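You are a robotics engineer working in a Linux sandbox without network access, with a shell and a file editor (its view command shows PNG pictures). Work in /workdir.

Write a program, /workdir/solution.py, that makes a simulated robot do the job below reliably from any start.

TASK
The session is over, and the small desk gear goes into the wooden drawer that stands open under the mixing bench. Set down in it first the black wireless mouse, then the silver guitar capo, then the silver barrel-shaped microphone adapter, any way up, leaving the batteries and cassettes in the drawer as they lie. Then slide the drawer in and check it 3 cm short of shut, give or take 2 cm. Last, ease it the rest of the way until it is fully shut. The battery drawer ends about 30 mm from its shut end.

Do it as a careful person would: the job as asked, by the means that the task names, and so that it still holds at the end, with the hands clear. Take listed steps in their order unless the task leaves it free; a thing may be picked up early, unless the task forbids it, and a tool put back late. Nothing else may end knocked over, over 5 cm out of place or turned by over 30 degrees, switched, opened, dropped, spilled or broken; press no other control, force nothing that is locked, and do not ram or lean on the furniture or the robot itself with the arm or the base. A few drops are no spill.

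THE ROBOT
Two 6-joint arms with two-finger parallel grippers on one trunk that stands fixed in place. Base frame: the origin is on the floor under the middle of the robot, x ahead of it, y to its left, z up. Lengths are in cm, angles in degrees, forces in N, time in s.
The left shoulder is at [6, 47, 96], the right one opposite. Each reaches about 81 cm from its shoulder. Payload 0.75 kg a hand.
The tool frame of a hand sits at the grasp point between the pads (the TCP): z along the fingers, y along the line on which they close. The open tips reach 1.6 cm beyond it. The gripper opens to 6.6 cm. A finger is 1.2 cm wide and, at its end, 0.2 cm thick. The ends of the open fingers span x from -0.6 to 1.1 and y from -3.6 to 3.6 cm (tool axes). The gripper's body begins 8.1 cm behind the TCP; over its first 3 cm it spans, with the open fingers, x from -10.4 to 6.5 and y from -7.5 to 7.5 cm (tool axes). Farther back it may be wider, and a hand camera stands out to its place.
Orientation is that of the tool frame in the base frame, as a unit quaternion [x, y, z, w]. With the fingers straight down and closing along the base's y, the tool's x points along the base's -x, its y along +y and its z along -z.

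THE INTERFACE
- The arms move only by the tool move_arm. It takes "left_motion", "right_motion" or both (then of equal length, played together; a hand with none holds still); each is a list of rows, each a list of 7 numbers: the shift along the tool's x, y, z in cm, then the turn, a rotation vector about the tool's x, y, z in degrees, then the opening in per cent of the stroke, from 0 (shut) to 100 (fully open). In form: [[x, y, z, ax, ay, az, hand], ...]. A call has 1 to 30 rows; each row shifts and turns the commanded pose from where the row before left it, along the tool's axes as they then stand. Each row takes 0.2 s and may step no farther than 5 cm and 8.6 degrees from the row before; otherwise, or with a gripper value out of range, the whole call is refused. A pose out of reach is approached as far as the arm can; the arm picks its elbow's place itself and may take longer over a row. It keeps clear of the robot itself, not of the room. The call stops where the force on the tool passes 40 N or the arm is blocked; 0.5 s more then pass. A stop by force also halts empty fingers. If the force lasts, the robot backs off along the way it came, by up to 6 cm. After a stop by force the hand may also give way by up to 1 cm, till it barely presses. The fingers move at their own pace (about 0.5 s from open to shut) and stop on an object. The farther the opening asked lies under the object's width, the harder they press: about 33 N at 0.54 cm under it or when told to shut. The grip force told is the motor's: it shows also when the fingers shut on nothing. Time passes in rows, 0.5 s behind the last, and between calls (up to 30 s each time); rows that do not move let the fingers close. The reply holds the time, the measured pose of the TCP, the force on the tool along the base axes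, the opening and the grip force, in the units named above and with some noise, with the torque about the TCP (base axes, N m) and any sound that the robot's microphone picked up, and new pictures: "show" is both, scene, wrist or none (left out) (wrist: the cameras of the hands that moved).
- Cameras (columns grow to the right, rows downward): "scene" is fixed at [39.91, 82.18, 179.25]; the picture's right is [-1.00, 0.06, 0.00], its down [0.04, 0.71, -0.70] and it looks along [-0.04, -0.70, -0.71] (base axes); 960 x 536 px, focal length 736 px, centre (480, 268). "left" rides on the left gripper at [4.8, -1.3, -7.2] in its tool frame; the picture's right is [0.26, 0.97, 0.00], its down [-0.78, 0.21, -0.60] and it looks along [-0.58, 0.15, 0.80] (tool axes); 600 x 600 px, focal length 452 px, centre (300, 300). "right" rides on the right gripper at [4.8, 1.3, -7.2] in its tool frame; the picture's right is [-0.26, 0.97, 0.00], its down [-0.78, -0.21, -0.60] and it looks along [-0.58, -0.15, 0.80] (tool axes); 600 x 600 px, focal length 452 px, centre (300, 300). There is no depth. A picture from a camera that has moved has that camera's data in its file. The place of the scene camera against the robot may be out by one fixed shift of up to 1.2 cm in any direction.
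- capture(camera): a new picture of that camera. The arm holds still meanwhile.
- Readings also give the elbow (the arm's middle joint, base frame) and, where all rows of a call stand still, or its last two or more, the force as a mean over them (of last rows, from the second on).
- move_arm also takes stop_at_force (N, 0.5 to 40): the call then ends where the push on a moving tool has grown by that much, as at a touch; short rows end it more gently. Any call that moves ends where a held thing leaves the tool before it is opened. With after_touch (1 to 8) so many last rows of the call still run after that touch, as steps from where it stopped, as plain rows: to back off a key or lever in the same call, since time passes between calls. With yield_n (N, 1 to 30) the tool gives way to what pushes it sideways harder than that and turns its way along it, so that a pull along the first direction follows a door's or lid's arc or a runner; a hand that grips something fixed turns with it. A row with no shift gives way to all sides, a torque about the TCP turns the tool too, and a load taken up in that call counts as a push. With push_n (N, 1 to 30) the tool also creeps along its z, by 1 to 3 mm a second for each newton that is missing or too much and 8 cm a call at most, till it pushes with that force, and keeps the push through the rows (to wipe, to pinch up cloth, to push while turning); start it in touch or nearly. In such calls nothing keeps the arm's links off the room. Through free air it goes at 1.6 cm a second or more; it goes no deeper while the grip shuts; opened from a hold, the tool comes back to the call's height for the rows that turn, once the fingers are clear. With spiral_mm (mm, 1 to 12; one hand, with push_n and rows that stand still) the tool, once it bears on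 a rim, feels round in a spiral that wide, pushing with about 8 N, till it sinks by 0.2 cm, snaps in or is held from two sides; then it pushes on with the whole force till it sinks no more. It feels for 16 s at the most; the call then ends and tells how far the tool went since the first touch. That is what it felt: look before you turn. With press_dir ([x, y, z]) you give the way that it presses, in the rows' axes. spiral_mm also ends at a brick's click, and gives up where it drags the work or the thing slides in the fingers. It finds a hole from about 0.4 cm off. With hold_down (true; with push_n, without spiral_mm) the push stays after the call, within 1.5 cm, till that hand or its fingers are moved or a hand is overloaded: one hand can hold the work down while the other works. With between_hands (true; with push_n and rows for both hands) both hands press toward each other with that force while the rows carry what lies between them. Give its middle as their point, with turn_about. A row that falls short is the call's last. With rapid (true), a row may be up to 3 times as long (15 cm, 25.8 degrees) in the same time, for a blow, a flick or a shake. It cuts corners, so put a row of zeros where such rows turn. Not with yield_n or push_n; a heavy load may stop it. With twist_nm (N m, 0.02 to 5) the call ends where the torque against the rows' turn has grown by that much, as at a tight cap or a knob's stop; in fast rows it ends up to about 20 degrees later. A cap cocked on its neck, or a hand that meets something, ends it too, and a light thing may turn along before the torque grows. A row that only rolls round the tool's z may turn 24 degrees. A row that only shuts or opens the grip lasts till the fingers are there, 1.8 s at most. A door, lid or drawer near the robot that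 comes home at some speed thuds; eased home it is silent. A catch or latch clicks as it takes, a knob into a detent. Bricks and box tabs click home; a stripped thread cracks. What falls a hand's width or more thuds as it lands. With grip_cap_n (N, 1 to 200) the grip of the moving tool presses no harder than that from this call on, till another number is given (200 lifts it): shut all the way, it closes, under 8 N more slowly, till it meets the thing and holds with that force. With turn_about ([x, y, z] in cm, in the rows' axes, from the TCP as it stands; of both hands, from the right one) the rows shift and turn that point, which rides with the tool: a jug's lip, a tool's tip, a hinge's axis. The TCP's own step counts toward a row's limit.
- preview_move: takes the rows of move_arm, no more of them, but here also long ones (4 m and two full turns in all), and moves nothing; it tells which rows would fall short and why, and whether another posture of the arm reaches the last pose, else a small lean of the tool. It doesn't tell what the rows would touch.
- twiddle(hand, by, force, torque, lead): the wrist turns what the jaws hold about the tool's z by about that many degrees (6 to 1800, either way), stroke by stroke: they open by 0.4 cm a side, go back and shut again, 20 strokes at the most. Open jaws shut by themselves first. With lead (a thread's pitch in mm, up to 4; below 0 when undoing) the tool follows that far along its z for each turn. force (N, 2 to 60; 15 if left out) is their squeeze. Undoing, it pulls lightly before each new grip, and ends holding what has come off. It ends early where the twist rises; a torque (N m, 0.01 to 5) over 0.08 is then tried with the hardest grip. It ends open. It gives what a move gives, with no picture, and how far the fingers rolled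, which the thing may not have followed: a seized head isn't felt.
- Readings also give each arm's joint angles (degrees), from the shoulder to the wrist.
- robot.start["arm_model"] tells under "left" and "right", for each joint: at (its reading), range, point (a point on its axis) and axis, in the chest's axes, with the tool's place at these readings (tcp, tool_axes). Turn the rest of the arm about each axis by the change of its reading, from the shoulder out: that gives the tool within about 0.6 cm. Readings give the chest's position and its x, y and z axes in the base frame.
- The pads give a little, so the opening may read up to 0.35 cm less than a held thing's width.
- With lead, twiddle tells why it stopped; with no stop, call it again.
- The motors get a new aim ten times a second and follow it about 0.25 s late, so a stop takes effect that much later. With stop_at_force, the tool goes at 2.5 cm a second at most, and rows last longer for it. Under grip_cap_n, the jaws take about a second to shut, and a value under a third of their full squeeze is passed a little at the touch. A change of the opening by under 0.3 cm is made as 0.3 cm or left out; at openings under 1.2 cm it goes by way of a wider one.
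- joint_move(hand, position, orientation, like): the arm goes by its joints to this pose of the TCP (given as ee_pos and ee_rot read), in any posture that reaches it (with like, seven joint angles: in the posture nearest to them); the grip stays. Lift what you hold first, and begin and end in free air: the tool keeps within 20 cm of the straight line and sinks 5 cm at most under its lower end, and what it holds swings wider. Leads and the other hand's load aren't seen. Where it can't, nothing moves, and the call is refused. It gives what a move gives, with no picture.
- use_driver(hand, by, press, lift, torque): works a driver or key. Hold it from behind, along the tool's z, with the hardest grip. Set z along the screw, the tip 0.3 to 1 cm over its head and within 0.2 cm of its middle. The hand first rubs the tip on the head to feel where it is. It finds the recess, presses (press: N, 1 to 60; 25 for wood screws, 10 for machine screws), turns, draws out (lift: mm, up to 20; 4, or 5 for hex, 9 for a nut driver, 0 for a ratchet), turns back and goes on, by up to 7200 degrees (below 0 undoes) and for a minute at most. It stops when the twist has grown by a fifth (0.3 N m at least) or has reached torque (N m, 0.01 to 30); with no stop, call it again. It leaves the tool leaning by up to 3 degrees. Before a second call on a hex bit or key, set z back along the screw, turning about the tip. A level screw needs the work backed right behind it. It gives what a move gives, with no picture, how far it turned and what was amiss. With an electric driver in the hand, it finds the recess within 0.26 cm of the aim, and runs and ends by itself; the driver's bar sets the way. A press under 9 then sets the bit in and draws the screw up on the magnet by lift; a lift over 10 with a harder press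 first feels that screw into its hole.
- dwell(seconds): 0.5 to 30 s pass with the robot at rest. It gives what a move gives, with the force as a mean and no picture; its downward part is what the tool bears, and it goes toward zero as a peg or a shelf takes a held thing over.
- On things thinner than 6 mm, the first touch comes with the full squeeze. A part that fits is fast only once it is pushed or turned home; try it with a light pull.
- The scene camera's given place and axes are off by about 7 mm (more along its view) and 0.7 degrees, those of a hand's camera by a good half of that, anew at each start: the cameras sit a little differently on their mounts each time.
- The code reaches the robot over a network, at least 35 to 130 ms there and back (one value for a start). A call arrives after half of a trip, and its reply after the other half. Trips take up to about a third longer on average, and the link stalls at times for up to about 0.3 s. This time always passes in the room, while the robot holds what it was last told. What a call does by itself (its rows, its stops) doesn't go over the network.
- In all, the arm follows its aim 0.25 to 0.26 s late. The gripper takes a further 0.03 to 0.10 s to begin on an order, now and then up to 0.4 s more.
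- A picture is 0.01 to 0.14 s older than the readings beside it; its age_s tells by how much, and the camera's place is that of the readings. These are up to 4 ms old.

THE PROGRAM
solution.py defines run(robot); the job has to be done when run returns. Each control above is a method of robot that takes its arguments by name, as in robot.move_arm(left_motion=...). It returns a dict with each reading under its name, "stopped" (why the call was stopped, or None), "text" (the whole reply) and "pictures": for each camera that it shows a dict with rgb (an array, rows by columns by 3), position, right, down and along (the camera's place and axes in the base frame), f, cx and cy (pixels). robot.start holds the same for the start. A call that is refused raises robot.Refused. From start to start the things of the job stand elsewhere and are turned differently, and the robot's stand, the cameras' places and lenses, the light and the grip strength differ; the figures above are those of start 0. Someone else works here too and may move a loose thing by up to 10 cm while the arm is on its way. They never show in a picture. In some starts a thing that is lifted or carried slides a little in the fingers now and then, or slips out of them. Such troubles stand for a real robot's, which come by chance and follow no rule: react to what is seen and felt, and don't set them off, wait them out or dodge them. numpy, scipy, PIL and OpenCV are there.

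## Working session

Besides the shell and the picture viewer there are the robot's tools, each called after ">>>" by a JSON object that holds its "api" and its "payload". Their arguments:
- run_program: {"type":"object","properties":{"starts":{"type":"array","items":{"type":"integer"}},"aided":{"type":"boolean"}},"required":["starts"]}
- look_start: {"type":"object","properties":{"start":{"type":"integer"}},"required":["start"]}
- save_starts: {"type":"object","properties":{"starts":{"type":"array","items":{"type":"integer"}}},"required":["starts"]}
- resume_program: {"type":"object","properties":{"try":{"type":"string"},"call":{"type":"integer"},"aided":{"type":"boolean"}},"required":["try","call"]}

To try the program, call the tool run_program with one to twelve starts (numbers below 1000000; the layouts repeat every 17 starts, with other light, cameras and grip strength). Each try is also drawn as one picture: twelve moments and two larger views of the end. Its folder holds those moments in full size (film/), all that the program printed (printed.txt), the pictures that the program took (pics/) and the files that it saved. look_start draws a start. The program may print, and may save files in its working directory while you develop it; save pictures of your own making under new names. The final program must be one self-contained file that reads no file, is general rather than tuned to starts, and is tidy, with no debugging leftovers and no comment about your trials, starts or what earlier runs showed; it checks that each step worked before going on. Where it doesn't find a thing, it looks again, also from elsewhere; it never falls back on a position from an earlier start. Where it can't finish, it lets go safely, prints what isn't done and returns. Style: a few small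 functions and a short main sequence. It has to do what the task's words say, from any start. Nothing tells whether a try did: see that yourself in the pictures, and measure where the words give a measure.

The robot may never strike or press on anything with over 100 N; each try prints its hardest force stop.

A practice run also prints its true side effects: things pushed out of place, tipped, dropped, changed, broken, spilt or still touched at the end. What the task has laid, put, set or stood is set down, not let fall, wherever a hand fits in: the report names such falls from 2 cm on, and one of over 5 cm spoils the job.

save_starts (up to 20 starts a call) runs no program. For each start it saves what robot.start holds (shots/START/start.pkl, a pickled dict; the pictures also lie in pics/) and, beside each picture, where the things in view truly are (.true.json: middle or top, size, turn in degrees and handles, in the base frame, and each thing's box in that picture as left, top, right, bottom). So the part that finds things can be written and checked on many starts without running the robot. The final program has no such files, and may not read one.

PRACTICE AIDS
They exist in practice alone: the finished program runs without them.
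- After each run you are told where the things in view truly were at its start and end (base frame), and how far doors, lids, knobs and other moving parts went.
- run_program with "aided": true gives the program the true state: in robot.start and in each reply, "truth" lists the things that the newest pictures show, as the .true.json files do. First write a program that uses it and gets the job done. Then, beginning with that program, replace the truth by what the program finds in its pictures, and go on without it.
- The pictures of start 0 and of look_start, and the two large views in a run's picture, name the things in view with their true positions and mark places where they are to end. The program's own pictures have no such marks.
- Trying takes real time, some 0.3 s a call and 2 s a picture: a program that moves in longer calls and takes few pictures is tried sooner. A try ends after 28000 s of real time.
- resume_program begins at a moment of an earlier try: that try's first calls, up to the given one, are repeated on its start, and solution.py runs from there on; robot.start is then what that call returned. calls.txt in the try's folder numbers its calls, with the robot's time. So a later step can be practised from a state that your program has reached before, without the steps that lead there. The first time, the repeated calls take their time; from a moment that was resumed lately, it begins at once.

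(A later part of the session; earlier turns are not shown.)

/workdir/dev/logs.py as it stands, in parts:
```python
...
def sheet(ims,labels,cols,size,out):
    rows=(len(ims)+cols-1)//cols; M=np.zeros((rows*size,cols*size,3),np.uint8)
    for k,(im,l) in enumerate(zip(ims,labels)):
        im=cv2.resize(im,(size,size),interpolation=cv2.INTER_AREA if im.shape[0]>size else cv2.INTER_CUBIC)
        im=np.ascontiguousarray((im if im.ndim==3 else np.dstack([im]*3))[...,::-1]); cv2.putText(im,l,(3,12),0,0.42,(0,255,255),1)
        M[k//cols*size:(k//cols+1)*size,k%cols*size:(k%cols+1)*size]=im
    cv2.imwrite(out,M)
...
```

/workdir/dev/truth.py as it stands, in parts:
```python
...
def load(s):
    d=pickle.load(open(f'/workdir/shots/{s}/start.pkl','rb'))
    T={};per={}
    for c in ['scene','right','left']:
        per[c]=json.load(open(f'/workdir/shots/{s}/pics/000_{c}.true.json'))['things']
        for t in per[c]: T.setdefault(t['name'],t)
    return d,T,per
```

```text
truly, at the start (base frame, cm): wireless mouse middle [55.6, 28.2, 85.5], turned 167.0 degrees; battery drawer tray top [49.8, 2.0, 71.6], turned -90.0 degrees; guitar capo middle [55.9, 11.5, 84.6], turned 10.0 degrees; microphone barrel adapter middle [64.8, -11.6, 84.9], turned 141.0 degrees; battery drawer middle [44.0, 2.0, 73.6], slid to 22.0 (shut 0.0, open 30.0); rechargeable cell middle [34.5, 3.8, 72.3], turned -81.0 degrees; rechargeable cell middle [37.9, 4.3, 72.3], turned -81.0 degrees; rechargeable cell middle [41.0, 4.0, 72.3], turned -93.0 degrees; rechargeable cell middle [44.2, 4.3, 72.3], turned -83.0 degrees; rechargeable cell middle [47.2, 3.8, 72.3], turned -85.0 degrees; rechargeable cell middle [34.7, 11.3, 72.3], turned -90.0 degrees; rechargeable cell middle [37.9, 11.2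, 72.3], turned -81.0 degrees; rechargeable cell middle [41.5, 11.3, 72.3], turned -94.0 degrees; cassette middle [55.9, -10.0, 72.1], turned -88.0 degrees; rechargeable cell middle [44.4, 11.2, 72.3], turned -99.0 degrees; rechargeable cell middle [47.9, 10.7, 72.3], turned -97.0 degrees
truly, at the end (base frame, cm): battery drawer middle [66.0, 2.0, 73.6], slid to -0.0 (shut 0.0, open 30.0); arranger keyboard octave two d key middle [38.1, -53.6, 74.3], turned to -0.0 degrees (shut 0.0, open 3.0); arranger keyboard octave two c key middle [38.7, -51.2, 74.3], turned to -0.0 degrees (shut 0.0, open 3.0); arranger keyboard octave two c sharp key middle [41.7, -52.5, 75.2], turned to -0.0 degrees (shut 0.0, open 3.0); arranger keyboard octave two d sharp key middle [41.7, -54.7, 75.2], turned to -0.0 degrees (shut 0.0, open 3.0); arranger keyboard octave two e key middle [38.7, -56.0, 74.3], turned to -0.0 degrees (shut 0.0, open 3.0); arranger keyboard octave two f key middle [38.7, -57.9, 74.3], turned to -0.0 degrees (shut 0.0, open 3.0); arranger keyboard pitch bend lever middle [39.0, -45.0, 74.1], turned to -0.0 degrees (shut 0.0, open 42.0); arranger keyboard octave two f sharp key middle [41.7, -59.2, 75.2], turned to -0.0 degrees (shut 0.0, open 3.0); arranger keyboard octave two g key middle [38.1, -60.3, 74.3], turned to -0.0 degrees (shut 0.0, open 3.0); arranger keyboard octave two g sharp key middle [41.7, -61.4, 75.2], turned to -0.0 degrees (shut 0.0, open 3.0); arranger keyboard octave two a key middle [38.1, -62.5, 74.3], turned to -0.0 degrees (shut 0.0, open 3.0); arranger keyboard octave two a sharp key middle [41.7, -63.7, 75.2], turned to -0.0 degrees (shut 0.0, open 3.0); arranger keyboard octave two b key middle [38.7, -64.9, 74.3], turned to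 -0.0 degrees (shut 0.0, open 3.0); arranger keyboard octave three c key middle [38.7, -66.9, 74.3], turned to -0.0 degrees (shut 0.0, open 3.0); arranger keyboard playback button middle [53.0, -52.3, 76.9], slid to -0.0 (shut 0.0, open 0.3)
truly, parts that move: battery drawer slides from 0 (shut) to 300 (open) mm: 220 at the start, -0 to 220 on the way, -0 at the end; arranger keyboard octave two c key turns from 0 (shut) to 3 (open) degrees: -0 at the start, -0 to -0 on the way, -0 at the end; arranger keyboard octave two c sharp key turns from 0 (shut) to 3 (open) degrees: -0 at the start, -0 to -0 on the way, -0 at the end; arranger keyboard pitch bend lever turns from 0 (shut) to 42 (open) degrees: -0 at the start, -0 to -0 on the way, -0 at the end; arranger keyboard octave two d key turns from 0 (shut) to 3 (open) degrees: -0 at the start, -0 to -0 on the way, -0 at the end; arranger keyboard octave two d sharp key turns from 0 (shut) to 3 (open) degrees: -0 at the start, -0 to -0 on the way, -0 at the end; arranger keyboard octave two e key turns from 0 (shut) to 3 (open) degrees: -0 at the start, -0 to -0 on the way, -0 at the end; arranger keyboard octave two f key turns from 0 (shut) to 3 (open) degrees: -0 at the start, -0 to -0 on the way, -0 at the end
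mouse: set down in the drawer
capo: set down in the drawer
adapter: set down in the drawer
drawer: halted 3.1 cm short of shut
drawer: shut

start 80: the program ran to its end; ended at 596 s after 289 calls; force stops 1, the hardest at 40 N; side effects: none; picture: runs/016_start80/film.png
truly, at the start (base frame, cm): wireless mouse middle [62.3, 9.1, 85.5], turned 157.0 degrees; battery drawer tray top [54.8, -13.0, 71.6], turned -90.0 degrees; guitar capo middle [68.3, -16.9, 84.6], turned 99.0 degrees; microphone barrel adapter middle [70.5, -27.0, 84.9], turned 133.0 degrees; battery drawer middle [49.0, -13.0, 73.6], slid to 22.0 (shut 0.0, open 30.0); rechargeable cell middle [39.5, -11.2, 72.3], turned -81.0 degrees; rechargeable cell middle [42.9, -10.7, 72.3], turned -81.0 degrees; rechargeable cell middle [46.0, -11.0, 72.3], turned -93.0 degrees; rechargeable cell middle [49.2, -10.7, 72.3], turned -83.0 degrees; rechargeable cell middle [39.7, -3.7, 72.3], turned -90.0 degrees; rechargeable cell middle [42.9, -3.8, 72.3], turned -81.0 degrees; rechargeable cell middle [52.2, -11.2, 72.3], turned -85.0 degrees; rechargeable cell middle [46.5, -3.7, 72.3], turned -94.0 degrees; rechargeable cell middle [49.4, -3.8, 72.3], turned -99.0 degrees; cassette middle [60.9, -25.1, 72.1], turned -88.0 degrees; rechargeable cell middle [39.8, 2.7, 72.3], turned -94.0 degrees
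truly, at the end (base frame, cm): wireless mouse middle [64.2, -20.1, 73.1], turned -158.0 degrees; guitar capo middle [70.8, -28.1, 72.2], turned 60.0 degrees; microphone barrel adapter middle [72.2, -17.6, 72.5], turned 180.0 degrees; battery drawer middle [71.0, -13.0, 73.6], slid to -0.0 (shut 0.0, open 30.0); arranger keyboard pitch bend lever middle [44.0, -60.0, 74.1], turned to -0.0 degrees (shut 0.0, open 42.0); arranger keyboard octave two c key middle [43.7, -66.2, 74.3], turned to -0.0 degrees (shut 0.0, open 3.0); arranger keyboard octave two d key middle [43.1, -68.6, 74.3], turned to -0.0 degrees (shut 0.0, open 3.0); arranger keyboard octave two c sharp key middle [46.7, -67.5, 75.2], turned to -0.0 degrees (shut 0.0, open 3.0); arranger keyboard octave two d sharp key middle [46.7, -69.7, 75.2], turned to -0.0 degrees (shut 0.0, open 3.0); arranger keyboard octave two e key middle [43.7, -71.0, 74.3], turned to -0.0 degrees (shut 0.0, open 3.0); keyboard volume knob middle [58.0, -56.0, 77.4], turned to 135.0 degrees (shut 0.0, open 270.0); arranger keyboard octave two f key middle [43.7, -72.9, 74.3], turned to -0.0 degrees (shut 0.0, open 3.0); arranger keyboard record button middle [58.0, -62.5, 76.9], slid to -0.0 (shut 0.0, open 0.3); arranger keyboard octave two f sharp key middle [46.7, -74.2, 75.2], turned to -0.0 degrees (shut 0.0, open 3.0); arranger keyboard octave two g key middle [43.1, -75.3, 74.3], turned to -0.0 degrees (shut 0.0, open 3.0)
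truly, parts that move: battery drawer slides from 0 (shut) to 300 (open) mm: 220 at the start, -0 to 220 on the way, -0 at the end; arranger keyboard pitch bend lever turns from 0 (shut) to 42 (open) degrees: -0 at the start, -0 to -0 on the way, -0 at the end; arranger keyboard octave two c key turns from 0 (shut) to 3 (open) degrees: -0 at the start, -0 to -0 on the way, -0 at the end; arranger keyboard octave two d key turns from 0 (shut) to 3 (open) degrees: -0 at the start, -0 to -0 on the way, -0 at the end; keyboard volume knob turns from 0 (shut) to 270 (open) degrees: 135 at the start, 135 to 135 on the way, 135 at the end; arranger keyboard octave two d sharp key turns from 0 (shut) to 3 (open) degrees: -0 at the start, -0 to -0 on the way, -0 at the end; arranger keyboard octave two e key turns from 0 (shut) to 3 (open) degrees: -0 at the start, -0 to -0 on the way, -0 at the end; arranger keyboard octave two f key turns from 0 (shut) to 3 (open) degrees: -0 at the start, -0 to -0 on the way, -0 at the end
mouse: set down in the drawer
capo: set down in the drawer
adapter: set down in the drawer
drawer: halted 3.3 cm short of shut
drawer: shut

start 81: the program ran to its end; ended at 530 s after 261 calls; force stops 2, the hardest at 40 N; side effects: none; picture: runs/016_start81/film.png
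truly, at the start (base frame, cm): wireless mouse middle [61.7, 3.6, 85.5], turned -161.0 degrees; battery drawer tray top [54.8, -3.0, 71.6], turned -90.0 degrees; guitar capo middle [58.7, -6.9, 84.6], turned -6.0 degrees; microphone barrel adapter middle [61.7, -23.5, 84.9], turned 58.0 degrees; battery drawer middle [49.0, -3.0, 73.6], slid to 22.0 (shut 0.0, open 30.0); rechargeable cell middle [39.5, -1.2, 72.3], turned -81.0 degrees; rechargeable cell middle [42.9, -0.7, 72.3], turned -81.0 degrees; rechargeable cell middle [46.0, -1.0, 72.3], turned -93.0 degrees; rechargeable cell middle [49.2, -0.7, 72.3], turned -83.0 degrees; rechargeable cell middle [52.2, -1.2, 72.3], turned -85.0 degrees; cassette middle [60.9, -15.1, 72.1], turned -88.0 degrees; rechargeable cell middle [42.9, 6.2, 72.3], turned -81.0 degrees; rechargeable cell middle [46.5, 6.3, 72.3], turned -94.0 degrees; rechargeable cell middle [49.4, 6.2, 72.3], turned -99.0 degrees; cassette middle [60.7, -2.6, 72.1], turned -90.0 degrees; rechargeable cell middle [52.9, 5.7, 72.3], turned -97.0 degrees
truly, at the end (base frame, cm): wireless mouse middle [69.7, -10.8, 73.1], turned -171.0 degrees; guitar capo middle [62.7, -17.6, 72.2], turned -76.0 degrees; microphone barrel adapter middle [62.7, -8.6, 72.5], turned 92.0 degrees; battery drawer middle [71.0, -3.0, 73.6], slid to -0.0 (shut 0.0, open 30.0); arranger keyboard pitch bend lever middle [44.0, -50.0, 74.1], turned to -0.0 degrees (shut 0.0, open 42.0); arranger keyboard octave two c key middle [43.7, -56.2, 74.3], turned to -0.0 degrees (shut 0.0, open 3.0); arranger keyboard octave two d key middle [43.1, -58.6, 74.3], turned to -0.0 degrees (shut 0.0, open 3.0); arranger keyboard octave two c sharp key middle [46.7, -57.5, 75.2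], turned to -0.0 degrees (shut 0.0, open 3.0); arranger keyboard octave two e key middle [43.7, -61.0, 74.3], turned to -0.0 degrees (shut 0.0, open 3.0); arranger keyboard octave two d sharp key middle [46.7, -59.7, 75.2], turned to -0.0 degrees (shut 0.0, open 3.0); arranger keyboard octave two f key middle [43.7, -62.9, 74.3], turned to -0.0 degrees (shut 0.0, open 3.0); arranger keyboard octave two g key middle [43.1, -65.3, 74.3], turned to -0.0 degrees (shut 0.0, open 3.0); arranger keyboard octave two f sharp key middle [46.7, -64.2, 75.2], turned to -0.0 degrees (shut 0.0, open 3.0); arranger keyboard octave two a key middle [43.1, -67.6, 74.3], turned to -0.0 degrees (shut 0.0, open 3.0); arranger keyboard octave two g sharp key middle [46.7, -66.4, 75.2], turned to -0.0 degrees (shut 0.0, open 3.0); arranger keyboard octave two a sharp key middle [46.7, -68.7, 75.2], turned to -0.0 degrees (shut 0.0, open 3.0)
truly, parts that move: battery drawer slides from 0 (shut) to 300 (open) mm: 220 at the start, -0 to 220 on the way, -0 at the end; tone channel fader slides from 0 (shut) to 60 (open) mm: 0 at the start, 0 to 0 on the way, 0 at the end; phono channel fader slides from 0 (shut) to 60 (open) mm: 0 at the start, 0 to 0 on the way, 0 at the end; tape channel fader slides from 0 (shut) to 60 (open) mm: 0 at the start, 0 to 0 on the way, 0 at the end; arranger keyboard pitch bend lever turns from 0 (shut) to 42 (open) degrees: -0 at the start, -0 to -0 on the way, -0 at the end; arranger keyboard octave two c key turns from 0 (shut) to 3 (open) degrees: -0 at the start, -0 to -0 on the way, -0 at the end; arranger keyboard octave two d key turns from 0 (shut) to 3 (open) degrees: -0 at the start, -0 to -0 on the way, -0 at the end; arranger keyboard octave two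 c sharp key turns from 0 (shut) to 3 (open) degrees: -0 at the start, -0 to -0 on the way, -0 at the end
mouse: set down in the drawer
capo: set down in the drawer
adapter: set down in the drawer
drawer: halted 3.3 cm short of shut
drawer: shut

start 82: the program ran to its end; ended at 538 s after 247 calls; force stops 1, the hardest at 45 N; side effects: none; picture: runs/016_start82/film.png
truly, at the start (base frame, cm): wireless mouse middle [70.8, 22.0, 85.5], turned 107.0 degrees; battery drawer tray top [49.8, 2.0, 71.6], turned -90.0 degrees; guitar capo middle [65.5, -6.7, 84.6], turned -129.0 degrees; microphone barrel adapter middle [55.8, -6.2, 84.9], turned -1.0 degrees; battery drawer middle [44.0, 2.0, 73.6], slid to 22.0 (shut 0.0, open 30.0); rechargeable cell middle [34.5, 3.8, 72.3], turned -81.0 degrees; rechargeable cell middle [37.9, 4.3, 72.3], turned -81.0 degrees; rechargeable cell middle [41.0, 4.0, 72.3], turned -93.0 degrees; rechargeable cell middle [44.2, 4.3, 72.3], turned -83.0 degrees; rechargeable cell middle [34.7, 11.3, 72.3], turned -90.0 degrees; rechargeable cell middle [37.9, 11.2, 72.3], turned -81.0 degrees; rechargeable cell middle [47.2, 3.8, 72.3], turned -85.0 degrees; rechargeable cell middle [41.5, 11.3, 72.3], turned -94.0 degrees
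truly, at the end (base frame, cm): battery drawer middle [66.0, 2.0, 73.6], slid to -0.0 (shut 0.0, open 30.0); arranger keyboard octave two d key middle [38.1, -53.6, 74.3], turned to -0.0 degrees (shut 0.0, open 3.0); arranger keyboard octave two c key middle [38.7, -51.2, 74.3], turned to -0.0 degrees (shut 0.0, open 3.0); arranger keyboard octave two c sharp key middle [41.7, -52.5, 75.2], turned to -0.0 degrees (shut 0.0, open 3.0); arranger keyboard octave two d sharp key middle [41.7, -54.7, 75.2], turned to -0.0 degrees (shut 0.0, open 3.0); arranger keyboard octave two e key middle [38.7, -56.0, 74.3], turned to -0.0 degrees (shut 0.0, open 3.0); arranger keyboard pitch bend lever middle [39.0, -45.0, 74.1], turned to -0.0 degrees (shut 0.0, open 42.0); arranger keyboard octave two f key middle [38.7, -57.9, 74.3], turned to -0.0 degrees (shut 0.0, open 3.0); arranger keyboard octave two f sharp key middle [41.7, -59.2, 75.2], turned to -0.0 degrees (shut 0.0, open 3.0); arranger keyboard octave two g key middle [38.1, -60.3, 74.3], turned to -0.0 degrees (shut 0.0, open 3.0); arranger keyboard octave two g sharp key middle [41.7, -61.4, 75.2], turned to -0.0 degrees (shut 0.0, open 3.0); arranger keyboard octave two a key middle [38.1, -62.5, 74.3], turned to -0.0 degrees (shut 0.0, open 3.0); arranger keyboard octave two a sharp key middle [41.7, -63.7, 75.2], turned to -0.0 degrees (shut 0.0, open 3.0); arranger keyboard octave two b key middle [38.7, -64.9, 74.3], turned to -0.0 degrees (shut 0.0, open 3.0); arranger keyboard octave three c key middle [38.7, -66.9, 74.3], turned to -0.0 degrees (shut 0.0, open 3.0); arranger keyboard playback button middle [53.0, -52.3, 76.9], slid to -0.0 (shut 0.0, open 0.3)
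truly, parts that move: battery drawer slides from 0 (shut) to 300 (open) mm: 220 at the start, -0 to 220 on the way, -0 at the end; arranger keyboard pitch bend lever turns from 0 (shut) to 42 (open) degrees: -0 at the start, -0 to -0 on the way, -0 at the end; arranger keyboard octave two c key turns from 0 (shut) to 3 (open) degrees: -0 at the start, -0 to -0 on the way, -0 at the end; arranger keyboard record button slides from 0 (shut) to 3 (open) mm: -0 at the start, -0 to -0 on the way, -0 at the end; arranger keyboard transpose button slides from 0 (shut) to 3 (open) mm: -0 at the start, -0 to -0 on the way, -0 at the end; arranger keyboard backing start button slides from 0 (shut) to 3 (open) mm: -0 at the start, -0 to -0 on the way, -0 at the end; tone channel fader slides from 0 (shut) to 60 (open) mm: 0 at the start, 0 to 0 on the way, 0 at the end; phono channel fader slides from 0 (shut) to 60 (open) mm: 0 at the start, 0 to 0 on the way, 0 at the end
mouse: set down in the drawer
capo: set down in the drawer
adapter: set down in the drawer
drawer: halted 3.2 cm short of shut
drawer: shut

start 83: the program ran to its end; ended at 728 s after 334 calls; force stops 1, the hardest at 45 N; side effects: none; picture: runs/016_start83/film.png
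truly, at the start (base frame, cm): wireless mouse middle [61.4, 12.2, 85.5], turned -139.0 degrees; battery drawer tray top [54.8, -13.0, 71.6], turned -90.0 degrees; guitar capo middle [61.0, -13.4, 84.6], turned 102.0 degrees; microphone barrel adapter middle [74.0, -18.5, 84.9], turned 125.0 degrees; battery drawer middle [49.0, -13.0, 73.6], slid to 22.0 (shut 0.0, open 30.0); rechargeable cell middle [39.5, -11.2, 72.3], turned -81.0 degrees; rechargeable cell middle [42.9, -10.7, 72.3], turned -81.0 degrees; rechargeable cell middle [46.0, -11.0, 72.3], turned -93.0 degrees; rechargeable cell middle [49.2, -10.7, 72.3], turned -83.0 degrees; rechargeable cell middle [39.7, -3.7, 72.3], turned -90.0 degrees; rechargeable cell middle [52.2, -11.2, 72.3], turned -85.0 degrees; rechargeable cell middle [42.9, -3.8, 72.3], turned -81.0 degrees; rechargeable cell middle [46.5, -3.7, 72.3], turned -94.0 degrees
truly, at the end (base frame, cm): battery drawer middle [71.0, -13.0, 73.6], slid to -0.0 (shut 0.0, open 30.0); arranger keyboard pitch bend lever middle [44.0, -60.0, 74.1], turned to -0.0 degrees (shut 0.0, open 42.0); arranger keyboard octave two c key middle [43.7, -66.2, 74.3], turned to -0.0 degrees (shut 0.0, open 3.0); arranger keyboard octave two d key middle [43.1, -68.6, 74.3], turned to -0.0 degrees (shut 0.0, open 3.0); arranger keyboard octave two c sharp key middle [46.7, -67.5, 75.2], turned to -0.0 degrees (shut 0.0, open 3.0); keyboard volume knob middle [58.0, -56.0, 77.4], turned to 135.0 degrees (shut 0.0, open 270.0); arranger keyboard octave two d sharp key middle [46.7, -69.7, 75.2], turned to -0.0 degrees (shut 0.0, open 3.0); arranger keyboard octave two e key middle [43.7, -71.0, 74.3], turned to -0.0 degrees (shut 0.0, open 3.0); arranger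 keyboard octave two f key middle [43.7, -72.9, 74.3], turned to -0.0 degrees (shut 0.0, open 3.0); arranger keyboard record button middle [58.0, -62.5, 76.9], slid to -0.0 (shut 0.0, open 0.3); arranger keyboard octave two f sharp key middle [46.7, -74.2, 75.2], turned to -0.0 degrees (shut 0.0, open 3.0); arranger keyboard octave two g key middle [43.1, -75.3, 74.3], turned to -0.0 degrees (shut 0.0, open 3.0); arranger keyboard playback button middle [58.0, -67.3, 76.9], slid to -0.0 (shut 0.0, open 0.3); arranger keyboard octave two g sharp key middle [46.7, -76.4, 75.2], turned to -0.0 degrees (shut 0.0, open 3.0)
truly, parts that move: battery drawer slides from 0 (shut) to 300 (open) mm: 220 at the start, -0 to 220 on the way, -0 at the end; arranger keyboard pitch bend lever turns from 0 (shut) to 42 (open) degrees: -0 at the start, -0 to -0 on the way, -0 at the end; arranger keyboard octave two c key turns from 0 (shut) to 3 (open) degrees: -0 at the start, -0 to -0 on the way, -0 at the end; arranger keyboard octave two d key turns from 0 (shut) to 3 (open) degrees: -0 at the start, -0 to -0 on the way, -0 at the end; arranger keyboard octave two c sharp key turns from 0 (shut) to 3 (open) degrees: -0 at the start, -0 to -0 on the way, -0 at the end; arranger keyboard octave two d sharp key turns from 0 (shut) to 3 (open) degrees: -0 at the start, -0 to -0 on the way, -0 at the end; arranger keyboard octave two e key turns from 0 (shut) to 3 (open) degrees: -0 at the start, -0 to -0 on the way, -0 at the end; arranger keyboard octave two f key turns from 0 (shut) to 3 (open) degrees: -0 at the start, -0 to -0 on the way, -0 at the end
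mouse: set down in the drawer
capo: set down in the drawer
adapter: set down in the drawer
drawer: halted 3.1 cm short of shut
drawer: shut

start 84: the program ran to its end; ended at 504 s after 238 calls; force stops 0; side effects: none; picture: runs/016_start84/film.png
truly, at the start (base frame, cm): wireless mouse middle [58.8, 2.1, 85.5], turned -93.0 degrees; battery drawer tray top [49.8, -18.0, 71.6], turned -90.0 degrees; guitar capo middle [56.9, -29.5, 84.6], turned -64.0 degrees; microphone barrel adapter middle [65.7, -18.5, 84.9], turned 39.0 degrees; battery drawer middle [44.0, -18.0, 73.6], slid to 22.0 (shut 0.0, open 30.0); adapter drawer middle [66.0, 72.0, 73.6], slid to 0.0 (shut 0.0, open 30.0); rechargeable cell middle [34.5, -16.2, 72.3], turned -81.0 degrees; rechargeable cell middle [37.9, -15.7, 72.3], turned -81.0 degrees; rechargeable cell middle [41.0, -16.0, 72.3], turned -93.0 degrees; rechargeable cell middle [44.2, -15.7, 72.3], turned -83.0 degrees; rechargeable cell middle [47.2, -16.2, 72.3], turned -85.0 degrees; cassette middle [55.9, -30.0, 72.1], turned -88.0 degrees; rechargeable cell middle [34.7, -8.7, 72.3], turned -90.0 degrees; rechargeable cell middle [37.9, -8.8, 72.3], turned -81.0 degrees; rechargeable cell middle [41.5, -8.7, 72.3], turned -94.0 degrees; rechargeable cell middle [44.4, -8.8, 72.3], turned -99.0 degrees
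truly, at the end (base frame, cm): battery drawer middle [66.0, -18.0, 73.6], slid to -0.0 (shut 0.0, open 30.0); arranger keyboard pitch bend lever middle [39.0, -65.0, 74.1], turned to -0.0 degrees (shut 0.0, open 42.0); keyboard volume knob middle [53.0, -61.0, 77.4], turned to 135.0 degrees (shut 0.0, open 270.0); arranger keyboard octave two c key middle [38.7, -71.2, 74.3], turned to -0.0 degrees (shut 0.0, open 3.0); arranger keyboard octave two c sharp key middle [41.7, -72.5, 75.2], turned to -0.0 degrees (shut 0.0, open 3.0); arranger keyboard octave two d key middle [38.1, -73.6, 74.3], turned to -0.0 degrees (shut 0.0, open 3.0); arranger keyboard record button middle [53.0, -67.5, 76.9], slid to -0.0 (shut 0.0, open 0.3); arranger keyboard octave two d sharp key middle [41.7, -74.7, 75.2], turned to -0.0 degrees (shut 0.0, open 3.0); arranger keyboard octave two e key middle [38.7, -76.0, 74.3], turned to -0.0 degrees (shut 0.0, open 3.0); arranger keyboard octave two f key middle [38.7, -77.9, 74.3], turned to -0.0 degrees (shut 0.0, open 3.0); arranger keyboard power button middle [60.0, -61.0, 76.9], slid to -0.0 (shut 0.0, open 0.3)
truly, parts that move: battery drawer slides from 0 (shut) to 300 (open) mm: 220 at the start, -0 to 220 on the way, -0 at the end; adapter drawer slides from 0 (shut) to 300 (open) mm: 0 at the start, 0 to 0 on the way, 0 at the end; arranger keyboard record button slides from 0 (shut) to 3 (open) mm: -0 at the start, -0 to -0 on the way, -0 at the end; drums channel fader slides from 0 (shut) to 60 (open) mm: 0 at the start, 0 to 0 on the way, 0 at the end; tape channel fader slides from 0 (shut) to 60 (open) mm: 0 at the start, 0 to 0 on the way, 0 at the end; keys channel fader slides from 0 (shut) to 60 (open) mm: 0 at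 the start, 0 to 0 on the way, 0 at the end; phono channel fader slides from 0 (shut) to 60 (open) mm: 0 at the start, 0 to 0 on the way, 0 at the end; mic channel fader slides from 0 (shut) to 60 (open) mm: 0 at the start, 0 to 0 on the way, 0 at the end
mouse: set down in the drawer
capo: set down in the drawer
adapter: set down in the drawer
drawer: halted 2.4 cm short of shut
drawer: shut

start 85: the program ran to its end; ended at 692 s after 336 calls; force stops 1, the hardest at 47 N; side effects: none; picture: runs/016_start85/film.png
truly, at the start (base frame, cm): wireless mouse middle [60.1, 19.6, 85.5], turned 148.0 degrees; battery drawer tray top [49.8, -8.0, 71.6], turned -90.0 degrees; guitar capo middle [64.0, -11.7, 84.6], turned 72.0 degrees; microphone barrel adapter middle [66.6, -20.2, 84.9], turned -169.0 degrees; battery drawer middle [44.0, -8.0, 73.6], slid to 22.0 (shut 0.0, open 30.0); cassette middle [55.9, -20.0, 72.1], turned -88.0 degrees; keyboard volume knob middle [53.0, -51.0, 77.4], turned to 135.0 degrees (shut 0.0, open 270.0); rechargeable cell middle [41.0, -6.0, 72.3], turned -93.0 degrees; rechargeable cell middle [44.2, -5.7, 72.3], turned -83.0 degrees; rechargeable cell middle [47.2, -6.2, 72.3], turned -85.0 degrees; rechargeable cell middle [34.5, -6.2, 72.3], turned -81.0 degrees; jack coupler middle [70.5, -49.0, 84.7], turned -76.0 degrees; cassette middle [55.7, -7.6, 72.1], turned -90.0 degrees; loop clear button middle [80.2, -31.2, 88.6], slid to -0.0 (shut 0.0, open 0.4); arranger keyboard record button middle [53.0, -57.5, 76.9], slid to -0.0 (shut 0.0, open 0.3); loop foot button middle [80.4, -26.4, 88.6], slid to -0.0 (shut 0.0, open 0.4)
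truly, at the end (base frame, cm): battery drawer middle [66.0, -8.0, 73.6], slid to -0.0 (shut 0.0, open 30.0); arranger keyboard pitch bend lever middle [39.0, -55.0, 74.1], turned to -0.0 degrees (shut 0.0, open 42.0); arranger keyboard octave two c key middle [38.7, -61.2, 74.3], turned to -0.0 degrees (shut 0.0, open 3.0); arranger keyboard octave two c sharp key middle [41.7, -62.5, 75.2], turned to -0.0 degrees (shut 0.0, open 3.0); arranger keyboard octave two d key middle [38.1, -63.6, 74.3], turned to -0.0 degrees (shut 0.0, open 3.0); arranger keyboard octave two d sharp key middle [41.7, -64.7, 75.2], turned to -0.0 degrees (shut 0.0, open 3.0); arranger keyboard octave two e key middle [38.7, -66.0, 74.3], turned to -0.0 degrees (shut 0.0, open 3.0); keyboard volume knob middle [53.0, -51.0, 77.4], turned to 135.0 degrees (shut 0.0, open 270.0); arranger keyboard octave two f key middle [38.7, -67.9, 74.3], turned to -0.0 degrees (shut 0.0, open 3.0); arranger keyboard record button middle [53.0, -57.5, 76.9], slid to -0.0 (shut 0.0, open 0.3); arranger keyboard octave two f sharp key middle [41.7, -69.2, 75.2], turned to -0.0 degrees (shut 0.0, open 3.0); arranger keyboard octave two g key middle [38.1, -70.3, 74.3], turned to -0.0 degrees (shut 0.0, open 3.0); arranger keyboard playback button middle [53.0, -62.3, 76.9], slid to -0.0 (shut 0.0, open 0.3); arranger keyboard octave two g sharp key middle [41.7, -71.4, 75.2], turned to -0.0 degrees (shut 0.0, open 3.0); arranger keyboard octave two a key middle [38.1, -72.5, 74.3], turned to -0.0 degrees (shut 0.0, open 3.0); arranger keyboard octave two a sharp key middle [41.7, -73.7, 75.2], turned to -0.0 degrees (shut 0.0, open 3.0)
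truly, parts that move: battery drawer slides from 0 (shut) to 300 (open) mm: 220 at the start, -0 to 220 on the way, -0 at the end; keyboard volume knob turns from 0 (shut) to 270 (open) degrees: 135 at the start, 135 to 135 on the way, 135 at the end; loop clear button slides from 0 (shut) to 4 (open) mm: -0 at the start, -0 to -0 on the way, -0 at the end; arranger keyboard record button slides from 0 (shut) to 3 (open) mm: -0 at the start, -0 to -0 on the way, -0 at the end; loop foot button slides from 0 (shut) to 4 (open) mm: -0 at the start, -0 to -0 on the way, -0 at the end; phono channel fader slides from 0 (shut) to 60 (open) mm: 0 at the start, 0 to 0 on the way, 0 at the end; tone channel fader slides from 0 (shut) to 60 (open) mm: 0 at the start, 0 to 0 on the way, 0 at the end; tape channel fader slides from 0 (shut) to 60 (open) mm: 0 at the start, 0 to 0 on the way, 0 at the end
mouse: set down in the drawer
capo: set down in the drawer
adapter: set down in the drawer
drawer: halted 2.4 cm short of shut
drawer: shut

start 86: the program ran to its end; ended at 537 s after 259 calls; force stops 2, the hardest at 45 N; side effects: none; picture: runs/016_start86/film.png
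truly, at the start (base frame, cm): wireless mouse middle [74.9, 28.6, 85.5], turned 114.0 degrees; battery drawer tray top [54.8, 7.0, 71.6], turned -90.0 degrees; guitar capo middle [59.7, 8.2, 84.6], turned 177.0 degrees; microphone barrel adapter middle [61.1, -15.1, 84.9], turned 52.0 degrees; battery drawer middle [49.0, 7.0, 73.6], slid to 22.0 (shut 0.0, open 30.0); rechargeable cell middle [39.5, 8.8, 72.3], turned -81.0 degrees; rechargeable cell middle [42.9, 9.3, 72.3], turned -81.0 degrees; rechargeable cell middle [46.0, 9.0, 72.3], turned -93.0 degrees; rechargeable cell middle [49.2, 9.3, 72.3], turned -83.0 degrees; rechargeable cell middle [52.2, 8.8, 72.3], turned -85.0 degrees; rechargeable cell middle [39.7, 16.3, 72.3], turned -90.0 degrees; cassette middle [60.9, -5.0, 72.1], turned -88.0 degrees; rechargeable cell middle [42.9, 16.2, 72.3], turned -81.0 degrees; arranger keyboard pitch bend lever middle [44.0, -40.0, 74.1], turned to -0.0 degrees (shut 0.0, open 42.0); rechargeable cell middle [46.5, 16.3, 72.3], turned -94.0 degrees; keyboard volume knob middle [58.0, -36.0, 77.4], turned to 135.0 degrees (shut 0.0, open 270.0)
truly, at the end (base frame, cm): battery drawer middle [71.0, 7.0, 73.6], slid to -0.0 (shut 0.0, open 30.0); arranger keyboard octave two d key middle [43.1, -48.6, 74.3], turned to -0.0 degrees (shut 0.0, open 3.0); arranger keyboard octave two e key middle [43.7, -51.0, 74.3], turned to -0.0 degrees (shut 0.0, open 3.0); arranger keyboard octave two g key middle [43.1, -55.3, 74.3], turned to -0.0 degrees (shut 0.0, open 3.0); arranger keyboard octave two f key middle [43.7, -52.9, 74.3], turned to -0.0 degrees (shut 0.0, open 3.0); arranger keyboard octave two c key middle [43.7, -46.2, 74.3], turned to -0.0 degrees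 (shut 0.0, open 3.0); arranger keyboard octave two a key middle [43.1, -57.5, 74.3], turned to -0.0 degrees (shut 0.0, open 3.0); arranger keyboard octave two d sharp key middle [46.7, -49.7, 75.2], turned to -0.0 degrees (shut 0.0, open 3.0); arranger keyboard octave two c sharp key middle [46.7, -47.5, 75.2], turned to -0.0 degrees (shut 0.0, open 3.0); arranger keyboard octave two f sharp key middle [46.7, -54.2, 75.2], turned to -0.0 degrees (shut 0.0, open 3.0); arranger keyboard octave two g sharp key middle [46.7, -56.4, 75.2], turned to -0.0 degrees (shut 0.0, open 3.0); arranger keyboard octave two b key middle [43.7, -59.9, 74.3], turned to -0.0 degrees (shut 0.0, open 3.0); arranger keyboard octave two a sharp key middle [46.7, -58.7, 75.2], turned to -0.0 degrees (shut 0.0, open 3.0); arranger keyboard octave three c key middle [43.7, -61.9, 74.3], turned to -0.0 degrees (shut 0.0, open 3.0); arranger keyboard pitch bend lever middle [44.0, -40.0, 74.1], turned to -0.0 degrees (shut 0.0, open 42.0); arranger keyboard octave three d key middle [43.1, -64.2, 74.3], turned to -0.0 degrees (shut 0.0, open 3.0)
truly, parts that move: battery drawer slides from 0 (shut) to 300 (open) mm: 220 at the start, -0 to 220 on the way, -0 at the end; arranger keyboard pitch bend lever turns from 0 (shut) to 42 (open) degrees: -0 at the start, -0 to -0 on the way, -0 at the end; keyboard volume knob turns from 0 (shut) to 270 (open) degrees: 135 at the start, 135 to 135 on the way, 135 at the end; arranger keyboard split button slides from 0 (shut) to 3 (open) mm: -0 at the start, -0 to -0 on the way, -0 at the end; arranger keyboard octave two d key turns from 0 (shut) to 3 (open) degrees: -0 at the start, -0 to -0 on the way, -0 at the end; arranger keyboard octave two e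 key turns from 0 (shut) to 3 (open) degrees: -0 at the start, -0 to -0 on the way, -0 at the end; arranger keyboard octave two f key turns from 0 (shut) to 3 (open) degrees: -0 at the start, -0 to -0 on the way, -0 at the end; arranger keyboard octave two g key turns from 0 (shut) to 3 (open) degrees: -0 at the start, -0 to -0 on the way, -0 at the end
mouse: set down in the drawer
capo: set down in the drawer
adapter: set down in the drawer
drawer: halted 3.2 cm short of shut
drawer: shut
```

```bash
cd /workdir; cp solution.py dev/final_016.py; cp -r src dev/src_016; ls runs/016_start78/pics/*.png | sed 's/.*\///' | tr '\n' ' '; echo; sed -n '95,125p' runs/016_start78/calls.txt | tr '\n' ';'; cat runs/016_start78/pics/010_left.json | head -c 600
```

```text
000_left.png 000_right.png 000_scene.png 009_left.png 011_left.png 014_left.png 017_left.png 019_left.png 022_left.png 024_left.png 027_left.png 035_right.png 037_right.png 040_right.png 043_right.png 045_right.png 048_right.png 050_right.png 053_right.png 059_left.png 061_left.png 066_left.png 117_left.png 119_left.png 125_right.png 128_right.png 132_right.png 156_right.png 159_right.png 165_left.png 168_left.png 170_left.png 172_left.png 174_left.png 177_left.png 179_left.png 181_left.png 188_right.png 190_right.png 192_right.png 194_right.png 197_right.png 199_right.png 201_right.png 203_right.png 210_left.png 212_left.png 214_left.png 217_left.png 219_left.png 221_left.png 223_left.png 225_left.png 232_right.png 234_right.png 236_right.png 238_right.png 241_right.png 243_right.png 245_right.png 247_right.png 
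95 203.6 s capture;96 208.4 s move_arm;97 208.5 s capture;98 218.4 s move_arm;99 221.0 s move_arm;100 227.7 s move_arm;101 229.8 s move_arm;102 229.9 s capture;103 234.5 s move_arm;104 234.6 s capture;105 243.1 s move_arm;106 244.1 s move_arm;107 244.2 s capture;108 246.8 s move_arm;109 247.8 s move_arm;110 248.8 s move_arm;111 250.0 s move_arm;112 251.2 s move_arm;113 252.3 s move_arm;114 253.3 s move_arm;115 254.3 s move_arm;116 255.3 s move_arm;117 256.2 s move_arm;118 257.2 s move_arm;119 258.2 s move_arm;120 259.1 s move_arm;121 260.3 s move_arm;122 263.1 s move_arm;123 264.1 s move_arm;124 265.9 s move_arm;125 269.6 s move_arm;cat: runs/016_start78/pics/010_left.json: No such file or directory
```

View /workdir/runs/016_start78/film.png

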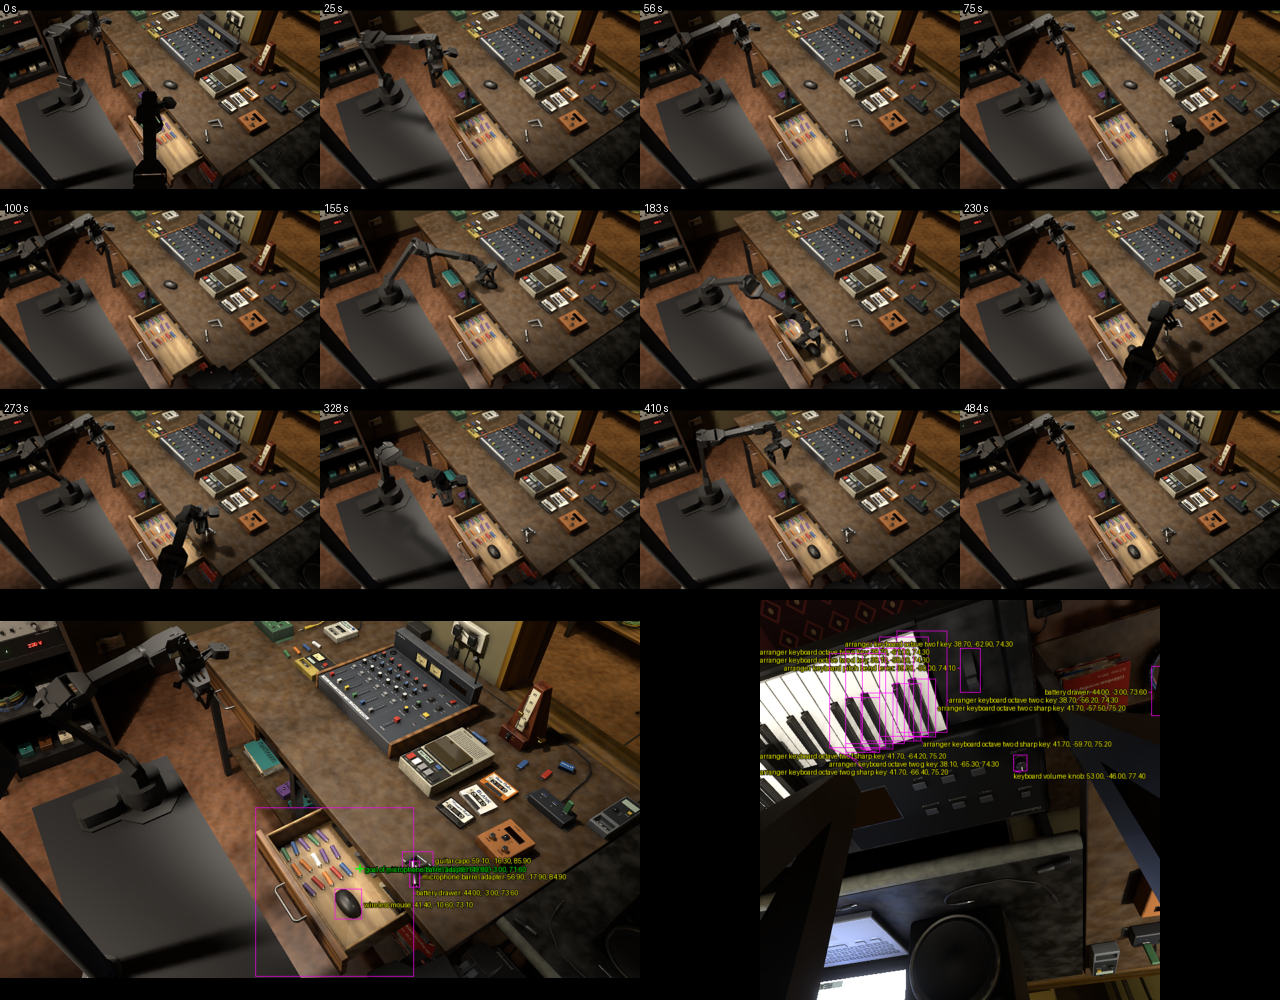

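```bash
cd /workdir; cat runs/016_start78/pics/156_right.json; echo; python - <<'E'
import sys,json,cv2,numpy as np; sys.path.insert(0,'dev')
from logs import sheet
ims,lab=[],[]
for n in ['128_right','156_right','159_right','192_right','194_right','199_right','236_right','177_left']:
    d=json.load(open(f'runs/016_start78/pics/{n}.json')); im=cv2.imread(f'runs/016_start78/pics/{n}.png')[...,::-1]
    k={a:np.array(d[a]) for a in d if isinstance(d[a],list)}
    key=lambda *c:[k[x] for x in c if x in k][0]
    p=np.array([58.5,-17,85.5])-key('position','position_cm'); z=p@key('along','looks_along'); f=d.get('f',452)
    u,v=300+f*(p@key('right'))/z,300+f*(p@key('down'))/z; s=int(f*16/z)
    ims.append(cv2.getRectSubPix(np.ascontiguousarray(im),(s,s),(float(u),float(v)))); lab.append(n)
sheet(ims,lab,4,330,'dev/m1.png')
E
```

```text
{"position": [45.03, -15.06, 105.58], "right": [0.2265, 0.9689, 0.0994], "down": [0.7569, -0.2393, 0.608], "along": [0.6129, -0.0625, -0.7877], "f": 452.3, "cx": 300.0, "cy": 300.0, "age_s": 0.025}
```

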